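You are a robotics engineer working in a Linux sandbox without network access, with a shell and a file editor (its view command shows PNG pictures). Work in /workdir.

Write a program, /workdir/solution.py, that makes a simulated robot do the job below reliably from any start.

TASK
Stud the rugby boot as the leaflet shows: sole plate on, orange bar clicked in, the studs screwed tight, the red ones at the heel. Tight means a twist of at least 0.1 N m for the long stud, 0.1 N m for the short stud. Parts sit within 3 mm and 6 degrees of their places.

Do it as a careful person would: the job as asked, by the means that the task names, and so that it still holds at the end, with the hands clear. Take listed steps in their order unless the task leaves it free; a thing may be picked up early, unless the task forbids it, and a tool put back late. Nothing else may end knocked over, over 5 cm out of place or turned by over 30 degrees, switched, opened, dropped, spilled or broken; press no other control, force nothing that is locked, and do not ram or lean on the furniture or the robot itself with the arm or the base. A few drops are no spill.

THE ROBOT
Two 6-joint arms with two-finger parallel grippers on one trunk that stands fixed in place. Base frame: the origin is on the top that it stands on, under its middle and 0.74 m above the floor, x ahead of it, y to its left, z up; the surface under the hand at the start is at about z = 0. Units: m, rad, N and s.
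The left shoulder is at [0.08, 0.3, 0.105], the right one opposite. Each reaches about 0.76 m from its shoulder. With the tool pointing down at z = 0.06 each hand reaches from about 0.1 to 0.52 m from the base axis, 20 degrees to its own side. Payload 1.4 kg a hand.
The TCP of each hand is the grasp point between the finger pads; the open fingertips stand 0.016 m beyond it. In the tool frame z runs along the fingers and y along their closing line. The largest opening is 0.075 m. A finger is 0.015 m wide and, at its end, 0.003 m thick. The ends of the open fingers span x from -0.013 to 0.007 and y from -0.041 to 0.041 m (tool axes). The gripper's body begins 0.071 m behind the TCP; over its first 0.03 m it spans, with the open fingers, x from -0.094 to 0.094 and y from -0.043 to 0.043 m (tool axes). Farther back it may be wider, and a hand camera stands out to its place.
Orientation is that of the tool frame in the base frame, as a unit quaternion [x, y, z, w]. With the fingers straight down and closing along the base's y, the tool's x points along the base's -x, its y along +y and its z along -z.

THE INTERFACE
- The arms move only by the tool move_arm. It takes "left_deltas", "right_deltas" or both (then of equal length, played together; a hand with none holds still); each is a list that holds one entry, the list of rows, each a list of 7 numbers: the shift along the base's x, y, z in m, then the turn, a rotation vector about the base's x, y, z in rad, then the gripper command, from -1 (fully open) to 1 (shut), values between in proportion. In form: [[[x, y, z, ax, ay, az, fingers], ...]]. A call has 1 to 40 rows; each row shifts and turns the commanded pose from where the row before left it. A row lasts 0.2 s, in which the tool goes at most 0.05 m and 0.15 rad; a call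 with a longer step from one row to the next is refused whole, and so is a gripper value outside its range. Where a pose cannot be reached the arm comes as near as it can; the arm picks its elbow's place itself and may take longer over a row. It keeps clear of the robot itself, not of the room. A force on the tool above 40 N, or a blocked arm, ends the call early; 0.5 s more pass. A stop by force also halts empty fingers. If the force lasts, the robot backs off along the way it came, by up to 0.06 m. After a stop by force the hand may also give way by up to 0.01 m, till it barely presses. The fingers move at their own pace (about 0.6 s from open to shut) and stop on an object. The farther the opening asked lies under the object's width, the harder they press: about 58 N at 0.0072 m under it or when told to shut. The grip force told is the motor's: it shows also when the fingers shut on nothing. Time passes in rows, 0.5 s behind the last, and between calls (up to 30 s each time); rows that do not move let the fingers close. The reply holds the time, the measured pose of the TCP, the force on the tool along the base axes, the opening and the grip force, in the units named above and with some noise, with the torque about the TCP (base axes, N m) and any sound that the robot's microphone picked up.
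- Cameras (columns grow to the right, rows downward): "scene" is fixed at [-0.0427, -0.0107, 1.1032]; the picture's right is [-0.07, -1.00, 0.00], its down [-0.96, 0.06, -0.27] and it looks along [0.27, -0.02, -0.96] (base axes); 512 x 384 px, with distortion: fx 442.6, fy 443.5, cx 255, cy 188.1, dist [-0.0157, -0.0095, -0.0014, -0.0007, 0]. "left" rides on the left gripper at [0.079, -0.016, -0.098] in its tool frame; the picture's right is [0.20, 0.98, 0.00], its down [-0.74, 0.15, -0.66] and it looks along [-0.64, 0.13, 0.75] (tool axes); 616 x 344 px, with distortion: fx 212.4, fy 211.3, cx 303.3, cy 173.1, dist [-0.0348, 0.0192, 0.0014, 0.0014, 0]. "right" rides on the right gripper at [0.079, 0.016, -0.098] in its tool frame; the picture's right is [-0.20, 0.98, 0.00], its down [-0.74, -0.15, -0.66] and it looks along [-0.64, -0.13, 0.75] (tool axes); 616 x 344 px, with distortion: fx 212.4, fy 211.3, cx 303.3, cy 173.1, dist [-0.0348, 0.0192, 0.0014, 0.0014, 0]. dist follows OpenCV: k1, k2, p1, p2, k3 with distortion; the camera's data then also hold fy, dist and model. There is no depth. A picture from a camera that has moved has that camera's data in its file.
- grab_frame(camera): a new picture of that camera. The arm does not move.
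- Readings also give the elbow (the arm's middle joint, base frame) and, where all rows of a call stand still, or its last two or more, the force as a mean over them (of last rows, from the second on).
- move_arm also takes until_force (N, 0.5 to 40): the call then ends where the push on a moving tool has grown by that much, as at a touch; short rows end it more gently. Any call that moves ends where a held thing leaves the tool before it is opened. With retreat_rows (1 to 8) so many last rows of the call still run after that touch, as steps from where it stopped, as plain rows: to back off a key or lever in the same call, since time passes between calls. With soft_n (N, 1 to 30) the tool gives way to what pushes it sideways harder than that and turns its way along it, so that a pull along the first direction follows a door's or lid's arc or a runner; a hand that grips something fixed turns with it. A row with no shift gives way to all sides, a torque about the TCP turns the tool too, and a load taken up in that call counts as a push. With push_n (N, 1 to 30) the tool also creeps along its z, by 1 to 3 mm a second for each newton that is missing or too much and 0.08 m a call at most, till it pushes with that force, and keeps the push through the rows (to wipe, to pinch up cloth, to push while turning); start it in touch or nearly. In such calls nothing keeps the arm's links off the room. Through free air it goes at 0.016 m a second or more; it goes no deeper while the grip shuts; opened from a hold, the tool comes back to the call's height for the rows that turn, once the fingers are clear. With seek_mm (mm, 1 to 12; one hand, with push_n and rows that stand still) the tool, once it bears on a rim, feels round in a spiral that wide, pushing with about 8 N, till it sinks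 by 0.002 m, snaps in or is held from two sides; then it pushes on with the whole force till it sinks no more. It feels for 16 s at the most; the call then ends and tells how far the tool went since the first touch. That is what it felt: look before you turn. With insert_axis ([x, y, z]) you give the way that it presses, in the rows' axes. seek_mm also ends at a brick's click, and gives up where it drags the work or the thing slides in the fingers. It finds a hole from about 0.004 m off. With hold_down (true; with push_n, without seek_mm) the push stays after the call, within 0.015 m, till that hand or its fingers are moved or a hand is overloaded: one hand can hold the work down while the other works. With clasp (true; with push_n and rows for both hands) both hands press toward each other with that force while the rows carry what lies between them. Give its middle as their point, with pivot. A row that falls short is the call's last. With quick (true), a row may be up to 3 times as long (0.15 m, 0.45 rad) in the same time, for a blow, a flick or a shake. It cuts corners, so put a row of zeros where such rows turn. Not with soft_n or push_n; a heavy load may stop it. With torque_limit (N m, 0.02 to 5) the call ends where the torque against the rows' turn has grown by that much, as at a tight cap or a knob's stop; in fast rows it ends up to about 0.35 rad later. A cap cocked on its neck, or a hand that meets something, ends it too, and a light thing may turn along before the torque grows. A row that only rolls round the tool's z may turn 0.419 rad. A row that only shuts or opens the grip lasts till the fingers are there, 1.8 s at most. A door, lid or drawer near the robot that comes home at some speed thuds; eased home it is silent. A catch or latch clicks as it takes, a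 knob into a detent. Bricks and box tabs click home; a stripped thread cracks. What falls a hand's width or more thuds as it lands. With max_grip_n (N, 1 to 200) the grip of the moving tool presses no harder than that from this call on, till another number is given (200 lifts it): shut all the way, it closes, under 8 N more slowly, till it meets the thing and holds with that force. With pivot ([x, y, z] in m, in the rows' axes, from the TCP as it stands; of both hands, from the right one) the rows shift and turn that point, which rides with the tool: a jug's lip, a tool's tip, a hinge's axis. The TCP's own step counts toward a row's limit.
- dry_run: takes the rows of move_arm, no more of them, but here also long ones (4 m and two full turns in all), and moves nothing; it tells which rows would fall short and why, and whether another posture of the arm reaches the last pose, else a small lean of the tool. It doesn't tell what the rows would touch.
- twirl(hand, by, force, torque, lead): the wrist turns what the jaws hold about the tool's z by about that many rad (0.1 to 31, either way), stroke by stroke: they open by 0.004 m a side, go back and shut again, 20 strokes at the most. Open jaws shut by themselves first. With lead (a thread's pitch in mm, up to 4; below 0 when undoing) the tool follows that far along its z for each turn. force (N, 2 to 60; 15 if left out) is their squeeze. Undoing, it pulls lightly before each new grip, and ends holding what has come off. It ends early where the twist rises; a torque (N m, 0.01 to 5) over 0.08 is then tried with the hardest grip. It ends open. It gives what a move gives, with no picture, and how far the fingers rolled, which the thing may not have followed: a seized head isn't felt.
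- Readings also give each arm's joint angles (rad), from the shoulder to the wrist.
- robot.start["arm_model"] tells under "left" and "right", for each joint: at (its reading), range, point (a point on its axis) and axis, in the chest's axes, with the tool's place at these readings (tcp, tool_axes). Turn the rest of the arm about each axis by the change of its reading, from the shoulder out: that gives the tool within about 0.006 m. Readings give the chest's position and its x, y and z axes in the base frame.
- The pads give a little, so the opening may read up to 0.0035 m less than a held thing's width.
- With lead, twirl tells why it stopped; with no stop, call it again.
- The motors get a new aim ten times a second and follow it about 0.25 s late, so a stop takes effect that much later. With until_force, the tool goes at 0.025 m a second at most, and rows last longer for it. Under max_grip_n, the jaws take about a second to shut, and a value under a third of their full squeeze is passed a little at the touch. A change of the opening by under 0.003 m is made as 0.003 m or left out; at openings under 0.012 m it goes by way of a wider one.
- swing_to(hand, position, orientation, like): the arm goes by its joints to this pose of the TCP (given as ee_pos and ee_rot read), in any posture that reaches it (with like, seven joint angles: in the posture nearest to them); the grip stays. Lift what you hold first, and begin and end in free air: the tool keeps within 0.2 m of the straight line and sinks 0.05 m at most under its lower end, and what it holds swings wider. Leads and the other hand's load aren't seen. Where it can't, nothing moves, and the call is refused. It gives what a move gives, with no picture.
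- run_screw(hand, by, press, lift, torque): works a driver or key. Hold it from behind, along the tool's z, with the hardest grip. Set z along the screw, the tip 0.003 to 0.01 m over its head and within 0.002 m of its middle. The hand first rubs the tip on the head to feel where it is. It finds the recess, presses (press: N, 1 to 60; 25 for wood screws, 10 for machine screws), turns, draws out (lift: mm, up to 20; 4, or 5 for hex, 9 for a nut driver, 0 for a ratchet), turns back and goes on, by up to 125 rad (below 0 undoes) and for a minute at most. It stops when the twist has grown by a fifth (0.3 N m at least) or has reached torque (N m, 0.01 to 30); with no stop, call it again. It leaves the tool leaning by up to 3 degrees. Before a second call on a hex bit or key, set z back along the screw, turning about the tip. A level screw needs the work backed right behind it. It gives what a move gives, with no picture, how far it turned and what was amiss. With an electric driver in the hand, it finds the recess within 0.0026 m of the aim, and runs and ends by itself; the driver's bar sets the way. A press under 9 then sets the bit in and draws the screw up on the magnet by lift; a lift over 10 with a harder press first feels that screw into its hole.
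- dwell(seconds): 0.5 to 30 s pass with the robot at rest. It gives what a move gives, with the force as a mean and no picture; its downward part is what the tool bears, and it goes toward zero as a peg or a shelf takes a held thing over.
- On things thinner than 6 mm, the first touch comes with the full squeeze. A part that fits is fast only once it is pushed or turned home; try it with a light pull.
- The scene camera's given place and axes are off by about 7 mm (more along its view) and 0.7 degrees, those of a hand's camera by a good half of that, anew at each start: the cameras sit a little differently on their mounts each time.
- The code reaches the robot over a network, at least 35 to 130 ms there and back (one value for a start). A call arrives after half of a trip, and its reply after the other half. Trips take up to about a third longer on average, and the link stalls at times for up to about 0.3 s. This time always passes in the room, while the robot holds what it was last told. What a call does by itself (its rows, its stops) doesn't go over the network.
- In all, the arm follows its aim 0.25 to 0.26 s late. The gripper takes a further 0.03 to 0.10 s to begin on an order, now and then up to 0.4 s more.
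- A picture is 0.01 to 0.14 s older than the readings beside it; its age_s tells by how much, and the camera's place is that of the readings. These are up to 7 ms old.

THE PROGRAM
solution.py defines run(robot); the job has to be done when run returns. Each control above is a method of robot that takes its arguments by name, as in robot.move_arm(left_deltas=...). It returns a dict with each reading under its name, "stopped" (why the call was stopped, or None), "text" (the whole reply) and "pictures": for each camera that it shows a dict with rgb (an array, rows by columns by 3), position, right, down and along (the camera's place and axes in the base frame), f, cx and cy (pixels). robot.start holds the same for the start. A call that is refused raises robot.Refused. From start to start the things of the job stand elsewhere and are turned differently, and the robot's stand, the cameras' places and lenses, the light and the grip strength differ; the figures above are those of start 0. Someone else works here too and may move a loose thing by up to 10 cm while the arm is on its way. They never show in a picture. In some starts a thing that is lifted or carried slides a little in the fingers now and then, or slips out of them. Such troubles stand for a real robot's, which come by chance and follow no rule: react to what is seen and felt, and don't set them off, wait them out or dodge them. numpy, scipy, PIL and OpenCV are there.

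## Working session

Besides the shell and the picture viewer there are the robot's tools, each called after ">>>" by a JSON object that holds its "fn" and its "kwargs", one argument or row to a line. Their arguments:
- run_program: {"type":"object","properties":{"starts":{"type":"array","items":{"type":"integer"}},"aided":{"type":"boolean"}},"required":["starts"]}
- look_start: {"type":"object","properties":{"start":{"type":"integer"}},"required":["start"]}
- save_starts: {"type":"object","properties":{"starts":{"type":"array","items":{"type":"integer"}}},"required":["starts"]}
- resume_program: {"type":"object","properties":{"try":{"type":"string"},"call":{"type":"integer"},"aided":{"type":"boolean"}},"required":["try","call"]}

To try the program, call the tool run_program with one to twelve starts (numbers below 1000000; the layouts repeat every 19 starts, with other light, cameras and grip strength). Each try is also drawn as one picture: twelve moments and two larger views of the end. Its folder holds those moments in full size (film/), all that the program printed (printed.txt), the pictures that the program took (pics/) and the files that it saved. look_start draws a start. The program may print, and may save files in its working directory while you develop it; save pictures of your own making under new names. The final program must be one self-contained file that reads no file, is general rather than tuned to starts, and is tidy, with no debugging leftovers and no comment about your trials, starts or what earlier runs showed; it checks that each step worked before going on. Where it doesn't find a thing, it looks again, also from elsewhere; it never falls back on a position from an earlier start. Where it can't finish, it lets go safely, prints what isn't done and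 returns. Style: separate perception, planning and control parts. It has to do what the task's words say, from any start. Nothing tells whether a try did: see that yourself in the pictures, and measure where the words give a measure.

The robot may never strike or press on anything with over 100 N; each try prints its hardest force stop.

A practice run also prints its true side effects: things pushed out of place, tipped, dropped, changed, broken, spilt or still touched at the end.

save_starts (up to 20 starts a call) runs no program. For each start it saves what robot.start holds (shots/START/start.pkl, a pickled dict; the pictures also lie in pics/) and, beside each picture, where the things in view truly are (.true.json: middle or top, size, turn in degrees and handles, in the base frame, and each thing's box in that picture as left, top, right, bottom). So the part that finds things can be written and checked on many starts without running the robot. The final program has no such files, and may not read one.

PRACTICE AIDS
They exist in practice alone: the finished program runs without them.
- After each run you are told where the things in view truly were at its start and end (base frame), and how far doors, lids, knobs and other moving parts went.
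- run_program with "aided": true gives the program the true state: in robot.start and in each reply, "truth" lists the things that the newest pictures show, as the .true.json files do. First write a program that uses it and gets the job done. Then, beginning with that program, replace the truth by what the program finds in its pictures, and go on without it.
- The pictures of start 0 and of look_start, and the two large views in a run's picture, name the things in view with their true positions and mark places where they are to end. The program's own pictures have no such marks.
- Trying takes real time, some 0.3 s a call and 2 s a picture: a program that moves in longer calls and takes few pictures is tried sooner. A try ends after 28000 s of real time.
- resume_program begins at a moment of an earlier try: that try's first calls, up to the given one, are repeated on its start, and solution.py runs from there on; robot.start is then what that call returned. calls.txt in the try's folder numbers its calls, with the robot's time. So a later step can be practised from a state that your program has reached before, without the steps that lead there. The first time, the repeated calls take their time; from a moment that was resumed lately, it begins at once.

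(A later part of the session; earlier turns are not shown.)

```bash
cd /workdir; cat dev/p3_vision.py dev/p4_parts.py
```

```text
# ======================================================================================
# Perception: pictures, edge models and their fit
# ======================================================================================

MM = 0.001
# Corners (mm) of one finger, with y from its pad, and of the gripper's body.
FINGER_HULL = MM * np.array([(5, 0, 16.8), (-7.3, 0, 11.8), (7, 2.5, 15.5), (10, 20, -50), (11, 0, -60),
                             (11, 21, -70), (-52, 0, -46), (-52, 0, -70)])
BODY_HULL = MM * np.array([(x, y, z) for x, z in ((12, -63), (-40, -60), (12, -95)) for y in (-58, 58)])


WORK_AREA = ((-0.1, 0.9), (-0.7, 0.7))


class View:
    """A hand camera's picture and the arm's state. Poses named M are those of things in the camera's frame."""

    def __init__(self, picture, calibration=None, q=None, lag=None, opening=None):
        self.calibration, self.q, self.lag, self.opening = calibration, q, lag, opening
        self.rgb = cv2.GaussianBlur(np.asarray(picture["rgb"], np.float32), (0, 0), 0.6)
        self.focal = np.array([picture["f"], picture.get("fy", picture["f"])])
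        self.centre = np.array([picture["cx"], picture["cy"]])
        self.dist = np.array(picture.get("dist", [0] * 5), float)
        self.open = self.bare().open

    def bare(self):
        """The same view with nothing marked as unseen."""
        view = copy.copy(self)
        view.open = np.pad(np.ones_like(self.rgb[2:-2, 2:-2, 0]), 2)
        return view

    def project(self, points):
        depth = np.maximum(points[..., 2], 1e-3)
        x, y = np.clip(points[..., 0] / depth, -3, 3), np.clip(points[..., 1] / depth, -3, 3)
        k1, k2, p1, p2, k3 = self.dist
        r2 = np.minimum(x * x + y * y, 3.5)
        gain = 1 + r2 * (k1 + r2 * (k2 + r2 * k3))
        bent = np.stack([x * gain + 2 * p1 * x * y + p2 * (r2 + 2 * x * x),
                         y * gain + 2 * p2 * x * y + p1 * (r2 + 2 * y * y)], axis=-1)
        return np.where(points[..., 2:] > 0.005, bent * self.focal + self.centre, -999.0)

    @property
    def camera(self):
        return self.calibration.camera(self.q, self.lag)

    def pixels(self, points):
        """Where points of the base frame lie in the picture."""
        return self.project(apply(inv(self.camera), points))

    def rays(self, pixels):
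        K = np.array([[self.focal[0], 0, self.centre[0]], [0, self.focal[1], self.centre[1]], [0, 0, 1]])
        flat = cv2.undistortPoints(np.reshape(pixels, (-1, 1, 2)).astype(float), K, self.dist)[:, 0]
        return np.c_[flat, np.ones(len(flat))]

    def sample(self, image, pixels):
        grid = np.asarray(pixels, np.float32).reshape(len(pixels), -1, 2)
        values = cv2.remap(image, grid, None, cv2.INTER_LINEAR)
        return values.reshape(pixels.shape[:-1] + image.shape[2:])

    def sees(self, pixels):
        return self.sample(self.open, pixels) > 0.99

    def silhouette(self, corners, grow=0):
        """The picture's pixels that a convex body with these corners (camera frame) covers."""
        mask = np.zeros(self.open.shape, np.uint8)
        corners = corners[corners[:, 2] > 0.01]
        if len(corners) >= 3:
            share = np.linspace(0, 1, 5)[:, None, None, None]
            points = (share * corners[:, None] + (1 - share) * corners).reshape(-1, 3)
            cv2.fillConvexPoly(mask, cv2.convexHull(np.round(self.project(points)).astype(np.int32)), 1)
        return cv2.dilate(mask, np.ones((2 * grow + 1,) * 2, np.uint8)) > 0

    def without(self, bodies, grow=1):
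        """The same view with what these convex bodies hide marked as unseen."""
        view = copy.copy(self)
        view.open = self.open.copy()
        for corners in bodies:
            view.open[self.silhouette(corners, grow)] = 0
        return view

    def hide_balls(self, centres, radii):
        rows, columns = self.open.shape
        coarse = np.stack(np.meshgrid(np.arange(1.5, columns, 4), np.arange(1.5, rows, 4)), axis=-1)
        rays, centres = self.rays(coarse), apply(inv(self.camera), centres)
        along = rays @ centres.T / norm(rays)[:, None]
        free = ((along < 0) | (norm(centres) ** 2 - along ** 2 > np.square(radii))).all(1).reshape(coarse.shape[:2])
        self.open *= cv2.resize(free.astype(np.float32), (columns, rows), interpolation=cv2.INTER_NEAREST)

    def past_hand(self, grow=2):
        finger = FINGER_HULL + (0, self.opening / 2, 0)
        to_lens = inv(self.calibration.lens())
        return self.without([apply(to_lens, body) for body in (finger, finger * (1, -1, 1), BODY_HULL)], grow)


class Edges:
    """Points on edges, the stretch of edge that each stands for, and the colour by which its left outshines its right."""

    def __init__(self, points, along, colour):
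        self.points, self.along, self.colour = points, along, np.broadcast_to(colour, points.shape)

    def __add__(self, other):
        return Edges(*(np.vstack(pair) for pair in zip(self.parts(), other.parts())))

    def __getitem__(self, which):
        return Edges(*(part[which] for part in self.parts()))

    def parts(self):
        return self.points, self.along, self.colour

    def moved(self, T):
        return Edges(apply(T, self.points), self.along @ T[:3, :3].T, self.colour)

    def seen_from(self, eye):
        return self


def line_edges(corners, spacing, colour=(0, 0, 0), closed=False):
    corners = np.array(corners, float)
    if corners.shape[1] == 2:
        corners = np.c_[corners, np.zeros(len(corners))]
    points, along = [], []
    for a, b in list(zip(corners, np.roll(corners, -1, axis=0)))[:None if closed else -1]:
        count = max(1, round(norm(b - a) / spacing))
        points += [a + (b - a) * (k + 0.5) / count for k in range(count)]
        along += [(b - a) / count] * count
    return Edges(np.array(points), np.array(along), colour)


def hole_edges(centres, radius, colour, count=10):
    out = np.array([direction(angle) for angle in np.arange(count) * 2 * np.pi / count])
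    points = np.array(centres)[:, None] + radius * out
    return Edges(points.reshape(-1, 3), np.tile(np.cross(out, Z), (len(centres), 1)) * 2 * np.pi * radius / count, colour)


class Slab:
    """A flat thing: its outline, which shows at its lower side where its wall is in sight, and its marks."""

    def __init__(self, outline, thickness, marks):
        self.outline, self.thickness, self.marks = outline, thickness, marks

    def seen_from(self, eye):
        points, along, colour = self.outline.parts()
        walled = (np.cross(along, Z) * (eye - points)).sum(1) > 0
        outline = Edges(points - self.thickness * walled[:, None] * Z, along, colour)
        return outline if self.marks is None else outline + self.marks


class Solid:
    """A small thing made of convex pieces. Creases show wherever they face the eye, soft edges only in outline."""

    def __init__(self, pieces, spacing):
        self.corners, self.planes, edges, faces = np.vstack(pieces), [], [], []
        for corners in pieces:
            hull = ConvexHull(corners)
            self.planes.append(np.unique(hull.equations.round(6), axis=0))
            for face, neighbours in enumerate(hull.neighbors):
                for k, other in enumerate(neighbours):
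                    sides = hull.equations[[face, other]]
                    if other > face and sides[0, :3] @ sides[1, :3] < 0.9999:
                        edges.append(line_edges(corners[np.delete(hull.simplices[face], k)], spacing))
                        faces += [sides] * len(edges[-1].points)
        self.edges, self.faces = sum(edges[1:], edges[0]), np.array(faces)
        self.crease = (self.faces[:, 0, :3] * self.faces[:, 1, :3]).sum(1) < 0.7

    def seen_from(self, eye):
        sight = eye - self.edges.points
        facing = np.einsum("nfk,nk->nf", self.faces[..., :3], sight / norm(sight)[:, None])
        outline = facing.prod(1) < 0
        shown = np.flatnonzero(np.where(self.crease, facing.max(1) > 0.1, outline))
        for planes in self.planes:
            height = self.edges.points[shown] @ planes[:, :3].T + planes[:, 3] + 0.0001
            rise = sight[shown] @ planes[:, :3].T + 1e-12
            enter, leave = np.where(rise < 0, -height / rise, 0).max(1), np.where(rise > 0, -height / rise, 1).min(1)
            shown = shown[enter > leave]
        return self.edges[shown]


class Placed:
    """A model that is given another frame."""

    def __init__(self, model, T):
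        self.model, self.T = model, T

    def seen_from(self, eye):
        return self.model.seen_from(apply(inv(self.T), eye)).moved(self.T)


def edge_pixels(view, edges, M):
    """Where edges lie in the picture, the unit vectors across them toward their right, and their lengths."""
    points = apply(M, edges.points)
    pixels = view.project(points)
    step = 100 * (view.project(points + 0.01 * edges.along @ M[:3, :3].T) - pixels)
    return pixels, step[:, ::-1] * (-1, 1) / (norm(step)[:, None] + 1e-12), norm(step)


def match_edges(view, edges, M, reach, faint=2.0):
    """For each edge point in sight, the shift (px) across the edge to the likeliest step in the picture."""
    pixels, across, _ = edge_pixels(view, edges, M)
    offsets = np.arange(-reach - 1, reach + 1.01, 0.5)
    ladder = pixels[:, None] + offsets[:, None] * across[:, None]
    profile, seen = view.sample(view.rgb, ladder), view.sees(ladder)
    slope = profile[:, :-2] - profile[:, 2:]
    strength = norm(slope) * (np.einsum("nmc,nc->nm", slope, edges.colour) >= 0)
    before, peak, after = strength[:, :-2], strength[:, 1:-1], strength[:, 2:]
    offsets = offsets[2:-2]
    merit = np.sqrt(peak) * np.exp(-0.5 * (offsets / (0.8 * reach)) ** 2)
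    merit *= (peak >= before) & (peak > after) & (peak > faint) & seen[:, :-4] & seen[:, 4:]
    best = np.arange(len(pixels)), merit.argmax(1)
    bend = np.minimum(before[best] - 2 * peak[best] + after[best], -1e-6)
    shift = offsets[best[1]] + 0.25 * (before[best] - after[best]) / bend
    return pixels, across, shift, np.where(merit[best] > 0, peak[best], 0), seen[:, len(offsets) // 2 + 2]


@dataclass
class Fit:
    """A thing's pose in a camera's frame, the covariance of its twist, and how much of it matched."""
    M: np.ndarray
    cover: np.ndarray
    matched: int
    seen: int

    @property
    def share(self):
        return self.matched / max(self.seen, 1)


def track(view, model, M, spread, reaches=(6, 3, 2, 1.5), noise=0.5):
    """Fit a model's edges to the picture, from a pose M whose twist is known within `spread`."""
    start, prior = M, np.diag(1 / np.square(spread))
    for reach in reaches:
        edges = model.seen_from(inv(M)[:3, 3])
        pixels, across, shift, strength, seen = match_edges(view, edges, M, reach)
        aim = pixels + shift[:, None] * across
        for _ in range(3):
            points = apply(M, edges.points)
            depth = np.maximum(points[:, 2:], 0.005)
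            gain = across * view.focal / depth
            gain = np.c_[gain, -(gain * points[:, :2]).sum(1, keepdims=True) / depth] @ M[:3, :3]
            J = np.c_[gain, np.cross(edges.points, gain)]
            miss = ((aim - view.project(points)) * across).sum(1)
            weight = strength / (strength + 4) / (1 + (miss / (0.4 * reach)) ** 2) ** 2 / noise ** 2
            cover = np.linalg.inv(J.T @ (weight[:, None] * J) + prior)
            M = M @ twist(cover @ (J.T @ (weight * miss) - prior @ untwist(inv(start) @ M)))
    matched = int(((strength > 0) & (abs(miss) < 0.7)).sum())
    return Fit(M, cover, matched, int(seen.sum()))


def scan(view, model, poses, shifts):
    """How many mm of a model's edges the picture's gradients bear out, for each pose M and each shift in pixels."""
    gx, gy = (cv2.Sobel(np.log(view.rgb + 8), cv2.CV_32F, *order, scale=1 / 8) for order in ((1, 0), (0, 1)))
    xx, xy, yy = (gx * gx).sum(2), (gx * gy).sum(2), (gy * gy).sum(2)
    steep = np.sqrt(xx + yy + 1e-9)
    grain = np.dstack([(xx - yy) / steep / (steep + 0.15), 2 * xy / steep / (steep + 0.15), -0.1 + 0 * xy])
    grain *= view.open[..., None]
    scores = []
    for M in poses:
        pixels, across, length = edge_pixels(view, model.seen_from(inv(M)[:3, 3]), M)
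        wanted = np.c_[across[:, 0] ** 2 - across[:, 1] ** 2, 2 * across.prod(1), np.ones(len(across))]
        wanted *= length[:, None] * M[2, 3] / view.focal[0] / MM
        scores.append(view.sample(grain, shifts[:, None] + pixels).reshape(len(shifts), -1) @ wanted.ravel())
    return np.array(scores)


def search(views, kind, count):
    """The likeliest poses of a thing that stands on the table, from the contrast across its outline."""
    edges, cell = kind.model.outline, kind.cell
    edges = edges[np.linspace(0, len(edges.points) - 1, 44).astype(int)]
    left = 0.9 * cell * np.cross(Z, edges.along) / norm(edges.along)[:, None]
    pairs = apply(kind.rest, np.stack([edges.points + left, edges.points - left], axis=1))
    heights, level = np.unique(pairs[..., 2].round(2 if np.ptp(pairs[..., 2]) > 0.01 else 3), return_inverse=True)
    rim = int(norm(pairs[..., :2]).max() / cell) + 2
    xs, ys = (np.arange(low - rim * cell, high + rim * cell, cell) for low, high in WORK_AREA)
    yaws = np.arange(0, 2 * np.pi, np.radians(5))
    score = np.zeros((len(yaws), len(xs) - 2 * rim, len(ys) - 2 * rim), np.float32)
    for view in views:
        shade = np.log(np.maximum(view.rgb @ edges.colour[0].astype(np.float32), 0) + 10) / 0.3
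        shade[view.open == 0] = np.nan
        maps = []
        for height in heights:
            pixels = view.pixels(np.stack(np.meshgrid(xs, ys, [height], indexing="ij"), axis=-1)[:, :, 0])
            maps.append(np.where(view.sees(pixels), view.sample(shade, pixels), np.float32(np.nan)))
        for sheet, yaw in zip(score, yaws):
            corners = rim + np.round((pairs @ rot(yaw * Z).T)[..., :2] / cell).astype(int)
            for levels, pair in zip(level.reshape(-1, 2), corners):
                bright, dark = (maps[k][i:i + len(sheet), j:j + sheet.shape[1]] for k, (i, j) in zip(levels, pair))
                sheet += cv2.patchNaNs(np.clip(bright - dark, -1, 1), 0)
    found = []
    for _ in range(count):
        k, i, j = np.unravel_index(score.argmax(), score.shape)
        found.append(flat_pose(xs[i + rim], ys[j + rim], yaws[k]) @ kind.rest)
        score[abs(wrap(yaws - yaws[k])) < 0.5, max(i - 5, 0):i + 6, max(j - 5, 0):j + 6] = -np.inf
    return found

# ======================================================================================
# Perception: what the things look like
# ======================================================================================

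WHITE, WARM = (0, 0, 1), (1, 0, -1)
# Plate and boot share a frame: x toward the toe, z = 0 at the top of the seated plate and of the inserts.
PLATE_OUTLINE = MM * np.array([
    (-143.7, 5.3), (-143.8, -5.4), (-137, -20.4), (-129.6, -26.7), (-120, -31.5), (-102.4, -34.4),
    (-86.7, -33.9), (-74.8, -31.4), (-46.1, -23), (-35, -22.8), (-21.4, -27.2), (7.6, -42.5), (26.2, -49),
    (39.8, -51.7), (65.4, -52.9), (77.1, -52.4), (92.6, -49.1), (110.6, -44), (125.1, -36.8), (134.5, -27.5),
    (140.2, -15.7), (140.2, -4.2), (133.9, 8.5), (125.4, 17.7), (116.1, 24.7), (101.5, 32.5), (79.8, 40.9),
    (66.3, 43.7), (42.2, 46.2), (29.3, 45.3), (15.6, 41.9), (6.5, 38.3), (-20.6, 23.9), (-34.2, 20.4),
    (-46.7, 21.6), (-72.6, 30.8), (-85, 33.8), (-97.8, 34.8), (-112.3, 33.2), (-121, 31.1), (-129.4, 26.9),
    (-136.8, 20.7)])
INSOLE_OUTLINE = MM * np.array([
    (-126.9, 0), (-123, -8.5), (-115.2, -13.2), (-96.1, -16.4), (-38.8, -17.8), (-9.6, -22.7), (20.6, -29.4),
    (43.2, -33.3), (72.2, -34.1), (93.4, -30), (110.8, -23.9), (119.5, -17.5), (123.6, -10.2), (120.3, -3.6),
    (114.6, 2.8), (105.3, 9.7), (76.6, 22.4), (59.9, 25.6), (35.6, 27.9), (13.2, 24.1), (-8.2, 19), (-27.2, 16.4),
    (-45.8, 15.9), (-64, 16.6), (-92.5, 17), (-114.8, 13.6), (-123, 8.8)])
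INSOLE_DEPTH = 0.0045
HOLES = MM * np.array([(-106.9, 21.5, 0), (-106.9, -21.5, 0), (35.3, 27.4, 0), (35.3, -32.6, 0),
                       (94.8, 18.2, 0), (94.8, -31.8, 0)])
SLOT, SLOT_HALF = MM * np.array([-38.7, -1.1, 0]), MM * np.array([30.4, 7.3])
PLATE_THICKNESS = 0.005
HOLDER_HALF = MM * np.array([79.7, 54.7])
HOLDER_TOP = 0.015
HOLDER_HOLES = MM * np.array([(x, y, 0) for x in (-52, 0, 52) for y in (-27, 27)])
LEAFLET_SIZE = (0.42, 0.297)
LEAFLET_LEAN = np.radians(27)


def rectangle(low, high):
    return np.array([low, (high[0], low[1]), high, (low[0], high[1])], float)


@dataclass
class Kind:
    """A kind of flat thing: its edges, its pose over its place on the table and how surely it has that pose,
    the grid on which it is searched, and how many edge points make a sighting."""
    model: Slab
    rest: np.ndarray
    spread: tuple
    cell: float
    enough: int
    rough: float = 1

    def stands(self, T):
        place = T @ inv(self.rest)
        return abs(place[2, 3]) < 0.04 and place[2, 2] > 0.98


KINDS = {
    "boot": Kind(Slab(line_edges(INSOLE_OUTLINE, 0.006, WARM, True).moved(pose(-INSOLE_DEPTH * Z)), 0,
                      hole_edges(HOLES, 0.0026, WARM, 8)),
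                 pose((0, 0, 0.143)), (1, 1, 0.002, 0.002, 0.002, 3), 0.006, 45),
    "leaflet": Kind(Slab(line_edges(rectangle((-LEAFLET_SIZE[0] / 2, 0), (LEAFLET_SIZE[0] / 2, LEAFLET_SIZE[1])),
                                    0.015, WHITE, True), 0, None),
                    pose((0, 0, 0), rot((np.pi / 2 - LEAFLET_LEAN) * X)), (1, 1, 1, 0.03, 3, 3), 0.015, 35, 20),
    "plate": Kind(Slab(line_edges(PLATE_OUTLINE, 0.007, WHITE, True), PLATE_THICKNESS,
                       hole_edges(HOLES, 0.0059, WHITE)
                       + line_edges(rectangle(SLOT[:2] - SLOT_HALF, SLOT[:2] + SLOT_HALF)[::-1], 0.006, WHITE, True)),
                  pose((0, 0, 0.017)), (1, 1, 0.0005, 0.004, 0.003, 3), 0.006, 55),
    "holder": Kind(Slab(line_edges(rectangle(-HOLDER_HALF, HOLDER_HALF), 0.008, WARM, True), 0,
                        hole_edges(HOLDER_HOLES, 0.003, WARM, 6)),
                   pose((0, 0, HOLDER_TOP)), (1, 1, 0.0005, 0.002, 0.002, 3), 0.007, 40, 2),
}
# Boxes round the things, in their own frames.
BULK = {
    "boot": [((-0.146, -0.046, -0.143), (-0.02, 0.04, -0.007)), ((-0.02, -0.055, -0.143), (0.11, 0.048, -0.007)),
             ((0.11, -0.046, -0.05), (0.142, 0.03, -0.007)), ((-0.139, -0.048, -0.143), (0.139, 0.048, -0.128))],
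    "leaflet": [((-0.212, 0, -0.004), (0.212, 0.3, 0.002)), ((-0.212, 0, -0.1), (0.212, 0.25, 0))],
    "plate": [((-0.144, -0.035, -0.005), (-0.01, 0.035, 0)), ((-0.01, -0.053, -0.005), (0.14, 0.047, 0))],
    "holder": [((*-HOLDER_HALF, -HOLDER_TOP), (*HOLDER_HALF, 0))],
}
PLATE_REST = ((-0.093, -0.046, -0.017), (0.091, 0.046, -0.007))
FINGER_LINES = MM * np.array([[(2.6, 0, 15.8), (-7.3, 0, 11.8), (-40.2, 0, -31.4)],
                              [(9.2, 16.7, -41.5), (8.1, 6.6, -14.3), (7.05, 2.4, 14.0)]])


def finger_edges(opening):
    lines = FINGER_LINES + (0, opening / 2, 0)
    edges = [line_edges(line, 0.003, (1, 0, -0.7)) for line in (*lines[:, ::-1], *(lines * (1, -1, 1)))]
    return sum(edges[1:], edges[0])
```

```bash
cd /workdir; cat dev/p4b_spots.py dev/p5_map.py dev/p7_scene.py
```

```text
# A stud's frame has its origin on the seat, z toward the tip of the cone and x through a corner of the hex.
HEX_FLATS, HEX_HEIGHT, SHANK = 0.017, 0.008, 0.007
ON_CORNERS = 0.0172          # the fingers' opening reads more than this on a stud's corners, less on its flats
STUD_LENGTH = {"long": 0.0208, "short": 0.0169}
BAR_CORNERS = MM * np.array([(s * x, y, z) for s in (-1, 1) for y in (-7, 7) for x, z in ((30, 0), (30, 7), (18, 14))])


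def ring(radius, z, count):
    return np.array([radius * direction(angle) + z * Z for angle in np.arange(count) * 2 * np.pi / count])


def stud_solid(length):
    corner = HEX_FLATS / np.sqrt(3)
    pieces = [(corner, 0, corner, HEX_HEIGHT, 6), (0.0076, HEX_HEIGHT - MM, 0.0061, length, 20),
              (0.0023, MM, 0.0023, -SHANK, 10)]
    return Solid([np.vstack([ring(r0, z0, n), ring(r1, z1, n)]) for r0, z0, r1, z1, n in pieces], 0.0015)


@dataclass
class Piece:
    """A kind of small part: its shape, its middle and size, the edge length (mm) that makes a sighting, and
    the ways it can lie: tilt about y, roll about z, and how much (mm of edge) speaks against that way."""
    model: Solid
    middle: np.ndarray
    radius: float
    enough: float
    attitudes: tuple

    def lying(self, tilt, roll):
        """Its pose when it lies so with its middle over the origin."""
        R = rot(np.radians(tilt) * Y) @ rot(np.radians(roll) * Z)
        return pose((*-(R @ self.middle)[:2], -(self.model.corners @ R[2]).min()), R)


PIECES = {
    "long": Piece(stud_solid(STUD_LENGTH["long"]), 0.009 * Z, 0.014, 20,
                  ((100, 30, 0), (106, 0, 0.5), (180, 0, 6), (49, 30, 6))),
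    "short": Piece(stud_solid(STUD_LENGTH["short"]), 0.007 * Z, 0.013, 16,
                   ((90, 30, 0), (105, 30, 0), (112, 0, 0.5), (180, 0, 6), (49, 30, 6))),
    "bar": Piece(Solid([BAR_CORNERS], 0.003), 0.007 * Z, 0.031, 45, ((0, 0, 0), (90, 90, 3), (180, 0, 3))),
}


@dataclass
class Part:
    """A thing to pick up: its pose, the height of what it rests on, and its scores for each way of lying."""
    kind: str
    T: np.ndarray
    ground: float
    score: float = 0.0
    evidence: np.ndarray = 0.0

    @property
    def middle(self):
        return apply(self.T, PIECES[self.kind].middle if self.kind in PIECES else (0, 0, 0))

    @property
    def tilt(self):
        return np.arccos(np.clip(self.T[2, 2], -1, 1))


def pixel_shifts(view, point, reach):
    """A grid of shifts in the picture that covers so many metres round a point."""
    count = reach * view.focal[0] / norm(point - view.camera[:3, 3])
    steps = np.arange(-np.ceil(count), count + 1, max(1, count // 10))
    return np.stack(np.meshgrid(steps, steps), axis=-1).reshape(-1, 2)


def locate(view, kind, point, ground, rests, reach, evidence=0.0):
    """The part near a point, in the likeliest of these rest poses; `evidence` is from an earlier look."""
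    piece, to_camera, eye = PIECES[kind], inv(view.camera), view.camera[:3, 3]
    shifts, yaws = pixel_shifts(view, point, reach), np.radians(np.arange(0, 360, 6))
    poses = [to_camera @ flat_pose(*point[:2], yaw, ground) for yaw in yaws]
    scores = np.array([scan(view, Placed(piece.model, rest), poses, shifts) - doubt for rest, doubt in rests])
    evidence = evidence + scores.max(2)
    i, k = np.unravel_index(evidence.argmax(), evidence.shape)
    rest = rests[i][0]
    middle = np.r_[point[:2], ground + apply(rest, piece.middle)[2]]
    ray = view.camera[:3, :3] @ view.rays(view.pixels(middle) + shifts[scores[i, k].argmax()])[0]
    place = flat_pose(*(eye + ray * (middle[2] - eye[2]) / ray[2])[:2], yaws[k], ground)
    fit = track(view, Placed(piece.model, rest), to_camera @ place, (0.002, 0.002, 0.0003, 0.01, 0.01, 0.08), (2, 1.5, 1.5))
    return Part(kind, view.camera @ fit.M @ rest, ground, scores[i, k].max(), evidence)


def ramp(value, low, high):
    return np.clip((value - low) / (high - low), 0, 1)


def tints(rgb, seen):
    """How red, how grey and how orange each cell of a plan view is against the table round it."""
    r, g, b = np.moveaxis(np.log(rgb + 6), -1, 0)
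    shades = np.dstack([r - g, g - b, g / 2])
    shades -= np.median(shades[seen], axis=0)
    coded = np.clip(128 + 150 * shades * seen[..., None], 0, 255).astype(np.uint8)
    ruddy, yellow, bright = np.moveaxis(shades - (cv2.medianBlur(coded, 25) - 128.0) / 150, -1, 0)
    strong, orange = ramp(ruddy, 0.25, 0.5), ramp(yellow - 0.15 * ruddy, 0, 0.12)
    return np.dstack([strong * (1 - orange), ramp(-ruddy - yellow, 0.04, 0.25) * ramp(bright, -0.2, 0), strong * orange])


class TablePlan:
    """A plan of the table that tells where the colours of the small parts were seen, and how well."""

    CELL = 0.0025

    def __init__(self):
        xs, ys = (np.arange(low, high, self.CELL) for low, high in WORK_AREA)
        self.points = np.stack(np.meshgrid(xs, ys, [0.0], indexing="ij"), axis=-1)[:, :, 0]
        self.colours, self.sight = np.zeros(self.points.shape), np.zeros(self.points.shape[:2])

    def add(self, views, ground):
        """Take in pictures of one moment; they outweigh older ones."""
        self.points[..., 2] = ground(self.points) + 0.012
        colours, sight = 0 * self.colours, 0 * self.sight
        for view in views:
            pixels, way = view.pixels(self.points), view.camera[:3, 3] - self.points
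            sharpness = np.minimum((view.focal[0] * self.CELL * way[..., 2] / norm(way) ** 2) ** 2, 4)
            seen = view.sees(pixels) & (sharpness > 0.2)
            if seen.sum() > 500:
                colours += (seen * sharpness)[..., None] * tints(view.sample(view.rgb, pixels), seen)
                sight += seen * sharpness
        older = np.where(sight > 0, np.minimum(self.sight, 0.5), self.sight)
        self.sight = older + sight
        self.colours = (older[..., None] * self.colours + colours) / np.maximum(self.sight, 0.01)[..., None]

    def erase(self, point, radius):
        self.colours[norm(self.points[..., :2] - point[:2]) < radius] = 0

    def spots(self, kind, least=0.15):
        """Points where a part of this kind seems to be, and how clearly, the clearest first."""
        size, sure = 4 if kind == "bar" else 2, self.sight / (self.sight + 0.3)
        colour = self.colours[..., list(PIECES).index(kind)] * sure
        rivals = colour + self.colours[..., 2] * (kind == "long") + 0.25 * (kind == "short") * (sure < 0.3)
        near = cv2.GaussianBlur(colour, (0, 0), size)
        clear = near - 2 * cv2.GaussianBlur(rivals, (0, 0), 4 * size)
        peaks = np.argwhere((near == cv2.dilate(near, np.ones((4 * size + 1,) * 2))) & (clear > least))
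        return sorted(((self.points[i, j].copy(), clear[i, j]) for i, j in peaks), key=lambda spot: -spot[1])

# ======================================================================================
# Perception: the map, which calibrates the arms as it grows
# ======================================================================================


class Thing:
    """Something in one place; once it has moved, a new Thing stands for it. Rough things calibrate little."""

    def __init__(self, name, rest, spread, rough=1):
        self.name, self.T, self.rest, self.spread, self.rough = name, rest, rest, np.array(spread, float), rough


class Sighting:
    """A fit as a measurement. Without a thing it is one of the fingers, and tells how the camera is mounted."""

    SLOP = np.array([0.0002] * 3 + [0.0012] * 3)          # what the calibration leaves open of a camera's pose

    def __init__(self, view, fit, thing=None):
        self.calibration, self.q, self.lag, self.thing = view.calibration, view.q, view.lag, thing
        self.back = inv(fit.M)
        R, lever = self.back[:3, :3], np.cross(self.back[:3, 3], self.back[:3, :3].T).T
        slop = np.block([[R, lever], [0 * R, R]]) * self.SLOP * (0 if thing is None else thing.rough)
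        self.whiten = np.linalg.inv(np.linalg.cholesky(fit.cover + slop @ slop.T))


class Map:
    def __init__(self, calibrations):
        self.calibrations, self.sightings = list(calibrations), []

    def add(self, view, fit, thing=None):
        self.sightings.append(Sighting(view, fit, thing))

    def adjust(self, rounds=2):
        """Move the things and calibrate the cameras so that all sightings agree (robust Gauss-Newton)."""
        things = list(dict.fromkeys(s.thing for s in self.sightings if s.thing is not None))
        spreads = [c.SPREAD.ravel() for c in self.calibrations] + [thing.spread for thing in things]
        spread, ends = np.concatenate(spreads), np.cumsum([len(part) for part in spreads])
        columns = dict(zip(self.calibrations + things, np.split(np.arange(ends[-1]), ends[:-1])))
        for _ in range(rounds):
            off = np.concatenate([(c.values - c.USUAL).ravel() for c in self.calibrations]
                                 + [untwist(inv(thing.rest) @ thing.T) for thing in things])
            normal, pull = np.diag(spread ** -2), off / spread ** 2
            for calibration in self.calibrations:
                own = [s for s in self.sightings if s.calibration is calibration]
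                for sighting, miss, J in zip(own, *self.linearise(calibration, own)):
                    used = np.r_[columns[calibration], columns.get(sighting.thing, [])].astype(int)
                    J, weight = J[:, :len(used)], 1 / (1 + miss @ miss / 30)
                    normal[np.ix_(used, used)] += weight * J.T @ J
                    pull[used] += weight * J.T @ miss
                    sighting.misfit = norm(miss)
            step = -np.linalg.solve(normal, pull)
            for calibration in self.calibrations:
                calibration.values = calibration.values + step[columns[calibration]].reshape(-1, 6)
            for thing in things:
                thing.T = thing.T @ twist(step[columns[thing]])

    @staticmethod
    def linearise(calibration, sightings, tiny=1e-6):
        """The sightings' whitened misfits, and their slopes by the arm's values and by each thing's twist."""
        if not sightings:
            return [], []
        q, lag, back, whiten = (np.array([getattr(s, name) for s in sightings]) for name in ("q", "lag", "back", "whiten"))
        fixed = np.array([s.thing is not None for s in sightings])[:, None, None]
        places = np.array([np.eye(4) if s.thing is None else s.thing.T for s in sightings])

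        def misfit(values, nudge=np.eye(4)):
            camera = np.where(fixed, calibration.camera(q, lag, values), calibration.lens(values))
            return (whiten @ untwist(back @ inv(camera) @ places @ nudge)[..., None])[..., 0]

        values = calibration.values
        miss = misfit(values)
        moved = [misfit(values + change.reshape(values.shape)) for change in tiny * np.eye(values.size)]
        moved += [misfit(values, twist(change)) for change in tiny * np.eye(6)]
        return miss, (np.stack(moved, axis=-1) - miss[..., None]) / tiny

# ======================================================================================
# Perception: the scene
# ======================================================================================

WIDE = np.array([0.02] * 3 + [0.08] * 3)
NARROW = np.array([0.004] * 3 + [0.02] * 3)
MAST = Box(pose(), (-0.1, -0.045, 0), (0.04, 0.045, 1.2))
FEET = [Box(flat_pose(0, 0, yaw), (-0.051, -0.021, 0), (0.051, 0.021, 0.045)) for yaw in np.arange(4) * np.pi / 4]
FEET += [Box(pose((0.06, y, 0)), (-0.05, -0.105, 0), (0.045, 0.105, 0.02)) for y in (-0.3, 0.3)]


def box_corners(box):
    return apply(box.T, box.half * [(x, y, z) for x in (-1, 1) for y in (-1, 1) for z in (-1, 1)])


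class Scene:
    """What is known of the room, from the hands' pictures."""

    def __init__(self, robot, arms):
        self.robot, self.arms, self.overhead = robot, arms, FixedCamera(robot.start["pictures"]["scene"])
        self.map = Map([arm.calibration for arm in arms] + [self.overhead])
        self.things, self.plan, self.spots = {}, TablePlan(), {}
        self.models = {name: kind.model for name, kind in KINDS.items()}
        self.fixtures = {"robot": [MAST, *FEET], "rest": [], "fittings": []}

    def frame(self, name):
        return self.things[name].T

    def covered(self):
        """Whether the plate lies on the boot."""
        return "plate" in self.things and self.frame("plate")[2, 3] > 0.1

    def furniture(self):
        """Boxes round the large things, by name."""
        boxes = dict(self.fixtures)
        for name, thing in self.things.items():
            boxes[name] = [Box(thing.T, low, high) for low, high in BULK.get(name, ())]
        return boxes

    def look(self, arm=None):
        """A picture of an arm's camera, or of the scene camera, with the robot in it marked as unseen."""
        if arm is None:
            view = View(self.robot.grab_frame(camera="scene")["pictures"]["scene"], self.overhead)
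        else:
            view = arm.look()
            if view.opening > FULL_OPENING - 0.001:
                self.see_fingers(view)
            view = view.past_hand()
        for other in self.arms:
            if other is not arm:
                shape = other.shape()
                view.hide_balls(shape.balls(other.q[None])[0], shape.radii + 0.01)
        return view

    def see_fingers(self, view):
        edges, M = finger_edges(FULL_OPENING), inv(view.calibration.lens())
        known = sum(s.thing is None and s.calibration is view.calibration for s in self.map.sightings)
        shifts = [(0, 0)] if known > 1 else [(x, y) for x in (-0.004, 0, 0.004) for y in (-0.004, 0, 0.004)]
        fits = [track(view, edges, shifted(M, (x, y, 0)), [0.005] * 3 + [0.012] * 3, (7, 4, 2, 1.5)) for x, y in shifts]
        fit = max(fits, key=lambda fit: fit.matched)
        if fit.share > 0.7 and known < 5:
            self.map.add(view, fit)
            self.map.adjust(1)

    def unobstructed(self, view, name):
        """The view without what hides a thing, or the table."""
        hiding = {"leaflet": ("boot",), "table": ("boot", "leaflet", "plate", *self.fixtures)}.get(name, ("boot", "leaflet"))
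        if name == "boot" or (name == "plate" and self.covered()):
            hiding = ("fittings",)
        boxes, to_camera = self.furniture(), inv(view.camera)
        return view.without([apply(to_camera, box_corners(box)) for key in hiding for box in boxes.get(key, ())])

    def follow(self, view, name, spread=NARROW):
        """Fit a known thing near its place; a good fit goes into the map. None if too little of it is in sight."""
        M, enough = inv(view.camera) @ self.frame(name), KINDS[name].enough
        fit = track(self.unobstructed(view, name), self.models[name], M, spread)
        if fit.share < 0.6 or fit.matched < enough:
            return False if fit.share < 0.45 and fit.seen > enough else None
        self.map.add(view, fit, self.things[name])
        return True

    def refresh(self, view, empty=True):
        """Take in a picture. It calibrates the arm, and shows where loose things are now."""
        for name in ("plate", "holder") if self.covered() else ("boot", "plate", "holder"):
            if name in self.things and self.follow(view, name) is False and empty and name != "boot":
                self.discover([view], name, moved=True)
        self.map.adjust()
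        if empty:
            self.chart([view])

    def loosen(self, name):
        """From now on a thing that may have been touched counts as a new one."""
        if name in self.things:
            old = self.things[name]
            self.things[name] = Thing(name, old.T, KINDS[name].spread, old.rough)

    def discover(self, views, name, moved=False):
        """Search whole pictures for a thing. It counts as a new one unless it is about where it was."""
        kind, seen = KINDS[name], [self.unobstructed(view, name) for view in views]
        best, most = None, 1.3 * kind.enough
        for guess in search(seen, kind, 3):
            fits = [(view, track(view, kind.model, inv(view.camera) @ guess, WIDE, (8, 5, 3, 2, 1.5))) for view in seen]
            fits = [(view, fit) for view, fit in fits if fit.share > 0.7 and fit.matched > 0.5 * kind.enough
                    and kind.stands(view.camera @ fit.M)]
            if sum(fit.matched for _, fit in fits) > most:
                best, most = fits, sum(fit.matched for _, fit in fits)
        if best is None:
            return False
        view, fit = max(best, key=lambda pair: pair[1].matched)
        T, known = view.camera @ fit.M, self.things.get(name)
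        if known is None or norm(known.T[:3, 3] - T[:3, 3]) > (0.004 if moved else 0.08):
            place = T @ inv(kind.rest)
            rest = flat_pose(*place[:2, 3], heading(place[:, 0])) @ kind.rest
            self.things[name] = Thing(name, rest, kind.spread, kind.rough)
        for view, fit in best:
            if self.frame(name)[:3, 0] @ T[:3, 0] < 0:
                fit = track(view, kind.model, fit.M @ pose(rotation=rot(np.pi * Z)), NARROW)
            self.map.add(view, fit, self.things[name])
        return True

    def take_in(self, views):
        """Find the large things in the first pictures of the room."""
        missed = []
        for view in views:
            for name in ("boot", "plate", "holder"):
                if (name in self.things and self.follow(view, name)) or self.discover([view], name):
                    self.map.adjust()
                else:
                    missed.append((view, name))
        for name in KINDS:
            if name not in self.things and self.discover(views, name):
                self.map.adjust()
        for view, name in missed:
            if name in self.things:
                self.follow(view, name)
        self.map.adjust()
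        if "plate" in self.things:
            self.fixtures["rest"] = [Box(self.frame("plate"), *PLATE_REST)]
        self.chart(views)

    def ground(self, points):
        """The height of the table, or of the holder, under points."""
        if "holder" not in self.things:
            return 0 * points[..., 2]
        return HOLDER_TOP * (abs(apply(inv(self.frame("holder")), points)[..., :2]) < HOLDER_HALF).all(-1)

    def chart(self, views):
        """Enter in the plan where small parts seem to be."""
        sighted = {sighting.calibration for sighting in self.map.sightings}
        self.plan.add([self.unobstructed(view, "table") for view in views if view.calibration in sighted], self.ground)
        self.spots = {kind: self.plan.spots(kind) for kind in PIECES}

    def forget(self, point, radius):
        self.plan.erase(point, radius)
        self.spots = {kind: self.plan.spots(kind) for kind in PIECES}

    def inspect(self, view, kind, point, earlier=None):
        """The small part near a point, or None. An earlier sight of it there helps to tell how it lies."""
        piece = PIECES[kind]
        near = [spot for spot, _ in self.spots[kind] if norm((spot - point)[:2]) < 0.02]
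        point = min(near, key=lambda spot: norm((spot - point)[:2])) if near and earlier is None else point
        ground = float(self.ground(point))
        rests = [(piece.lying(tilt, roll), doubt) for tilt, roll, doubt in piece.attitudes]
        rests += [] if kind == "bar" else [(pose(), 0 if ground else 99)]
        part = locate(view, kind, point, ground, rests, 0.35 * piece.radius + 0.004, earlier.evidence if earlier else 0)
        return part if part.score > piece.enough else None

    def in_hand(self, view, kind, held):
        """A thing's pose in the tool frame, from a guess whose y is the fingers' closing line; None if it isn't seen."""
        to_lens = inv(view.calibration.lens())
        if kind == "plate":
            fits = [track(view, KINDS[kind].model, to_lens @ held @ twist((x, 0, 0, 0, pitch, 0)),
                          (0.004, 0.002, 0.002, 0.03, 0.06, 0.05), (8, 5, 3, 2, 1.5))
                    for x in (-0.008, 0, 0.008) for pitch in (-0.1, 0, 0.1)]
            fit = max(fits, key=lambda fit: fit.matched)
            return inv(to_lens) @ fit.M if fit.share > 0.6 else None
        piece, view = PIECES[kind], view.bare()
        model = Placed(piece.model, flat_pose(0, 0, np.pi / 6 * (kind != "bar" and view.opening > ON_CORNERS)))
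        middle = apply(held, piece.middle)
        poses = [to_lens @ turned(held, pitch * Y, middle) for pitch in np.arange(-0.5, 0.51, 0.05)]
        shifts = np.array([(0.2 * k * np.sign(to_lens[0, 0]), -k) for k in np.arange(-14, 14.1, 0.7)])
        shifts = (shifts[:, None] + [(-1, 0), (0, 0), (1, 0)]).reshape(-1, 2)
        scores = scan(view, model, poses, shifts) - 8 * abs(np.arange(-0.5, 0.51, 0.05))[:, None]
        k, j = np.unravel_index(scores.argmax(), scores.shape)
        centre = apply(to_lens, middle)
        ray = view.rays(view.project(centre) + shifts[j])[0]
        guess = shifted(poses[k], ray * norm(centre) / norm(ray) - centre)
        fit = track(view, model, guess, (0.0006, 0.0006, 0.0006, 0.02, 0.06, 0.04), (2, 1.5, 1.5))
        self.score = scores[k, j]
        return inv(to_lens) @ fit.M if scores[k, j] > 0.7 * piece.enough else None

    def plate(self):
        T = self.frame("plate")
        return Part("plate", T, apply(T, GRIP_POINTS["plate"])[2] - 0.0012)

    def place_plate(self, T):
        self.things["plate"] = Thing("plate", T, (0.01, 0.01, 0.005, 0.05, 0.05, 0.1))

    def taken(self, part):
        """A thing has left its place."""
        if part.kind == "plate":
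            del self.things["plate"]
        else:
            self.forget(part.middle, PIECES[part.kind].radius + 0.008)
            self.loosen("holder")

    def on_plate(self, view, kind, T):
        """Where a part that should have pose T on the plate is, or None."""
        piece, view = PIECES[kind], view.bare()
        M = inv(view.camera) @ T
        shifts = pixel_shifts(view, T[:3, 3], 0.004)
        scores = scan(view, piece.model, [M], shifts)[0]
        fit = track(view, piece.model, M, (0.001, 0.001, 0.003, 0.05, 0.1, 0.05), (4, 2.5, 1.5, 1.5))
        self.score = scores.max()
        return view.camera @ fit.M if scores.max() > 0.7 * piece.enough else None

    def fitted(self, kind, T):
        corners = PIECES[kind].model.corners
        self.fixtures["fittings"].append(Box(T, corners.min(0).clip((-1, -1, 0)), corners.max(0)))
```

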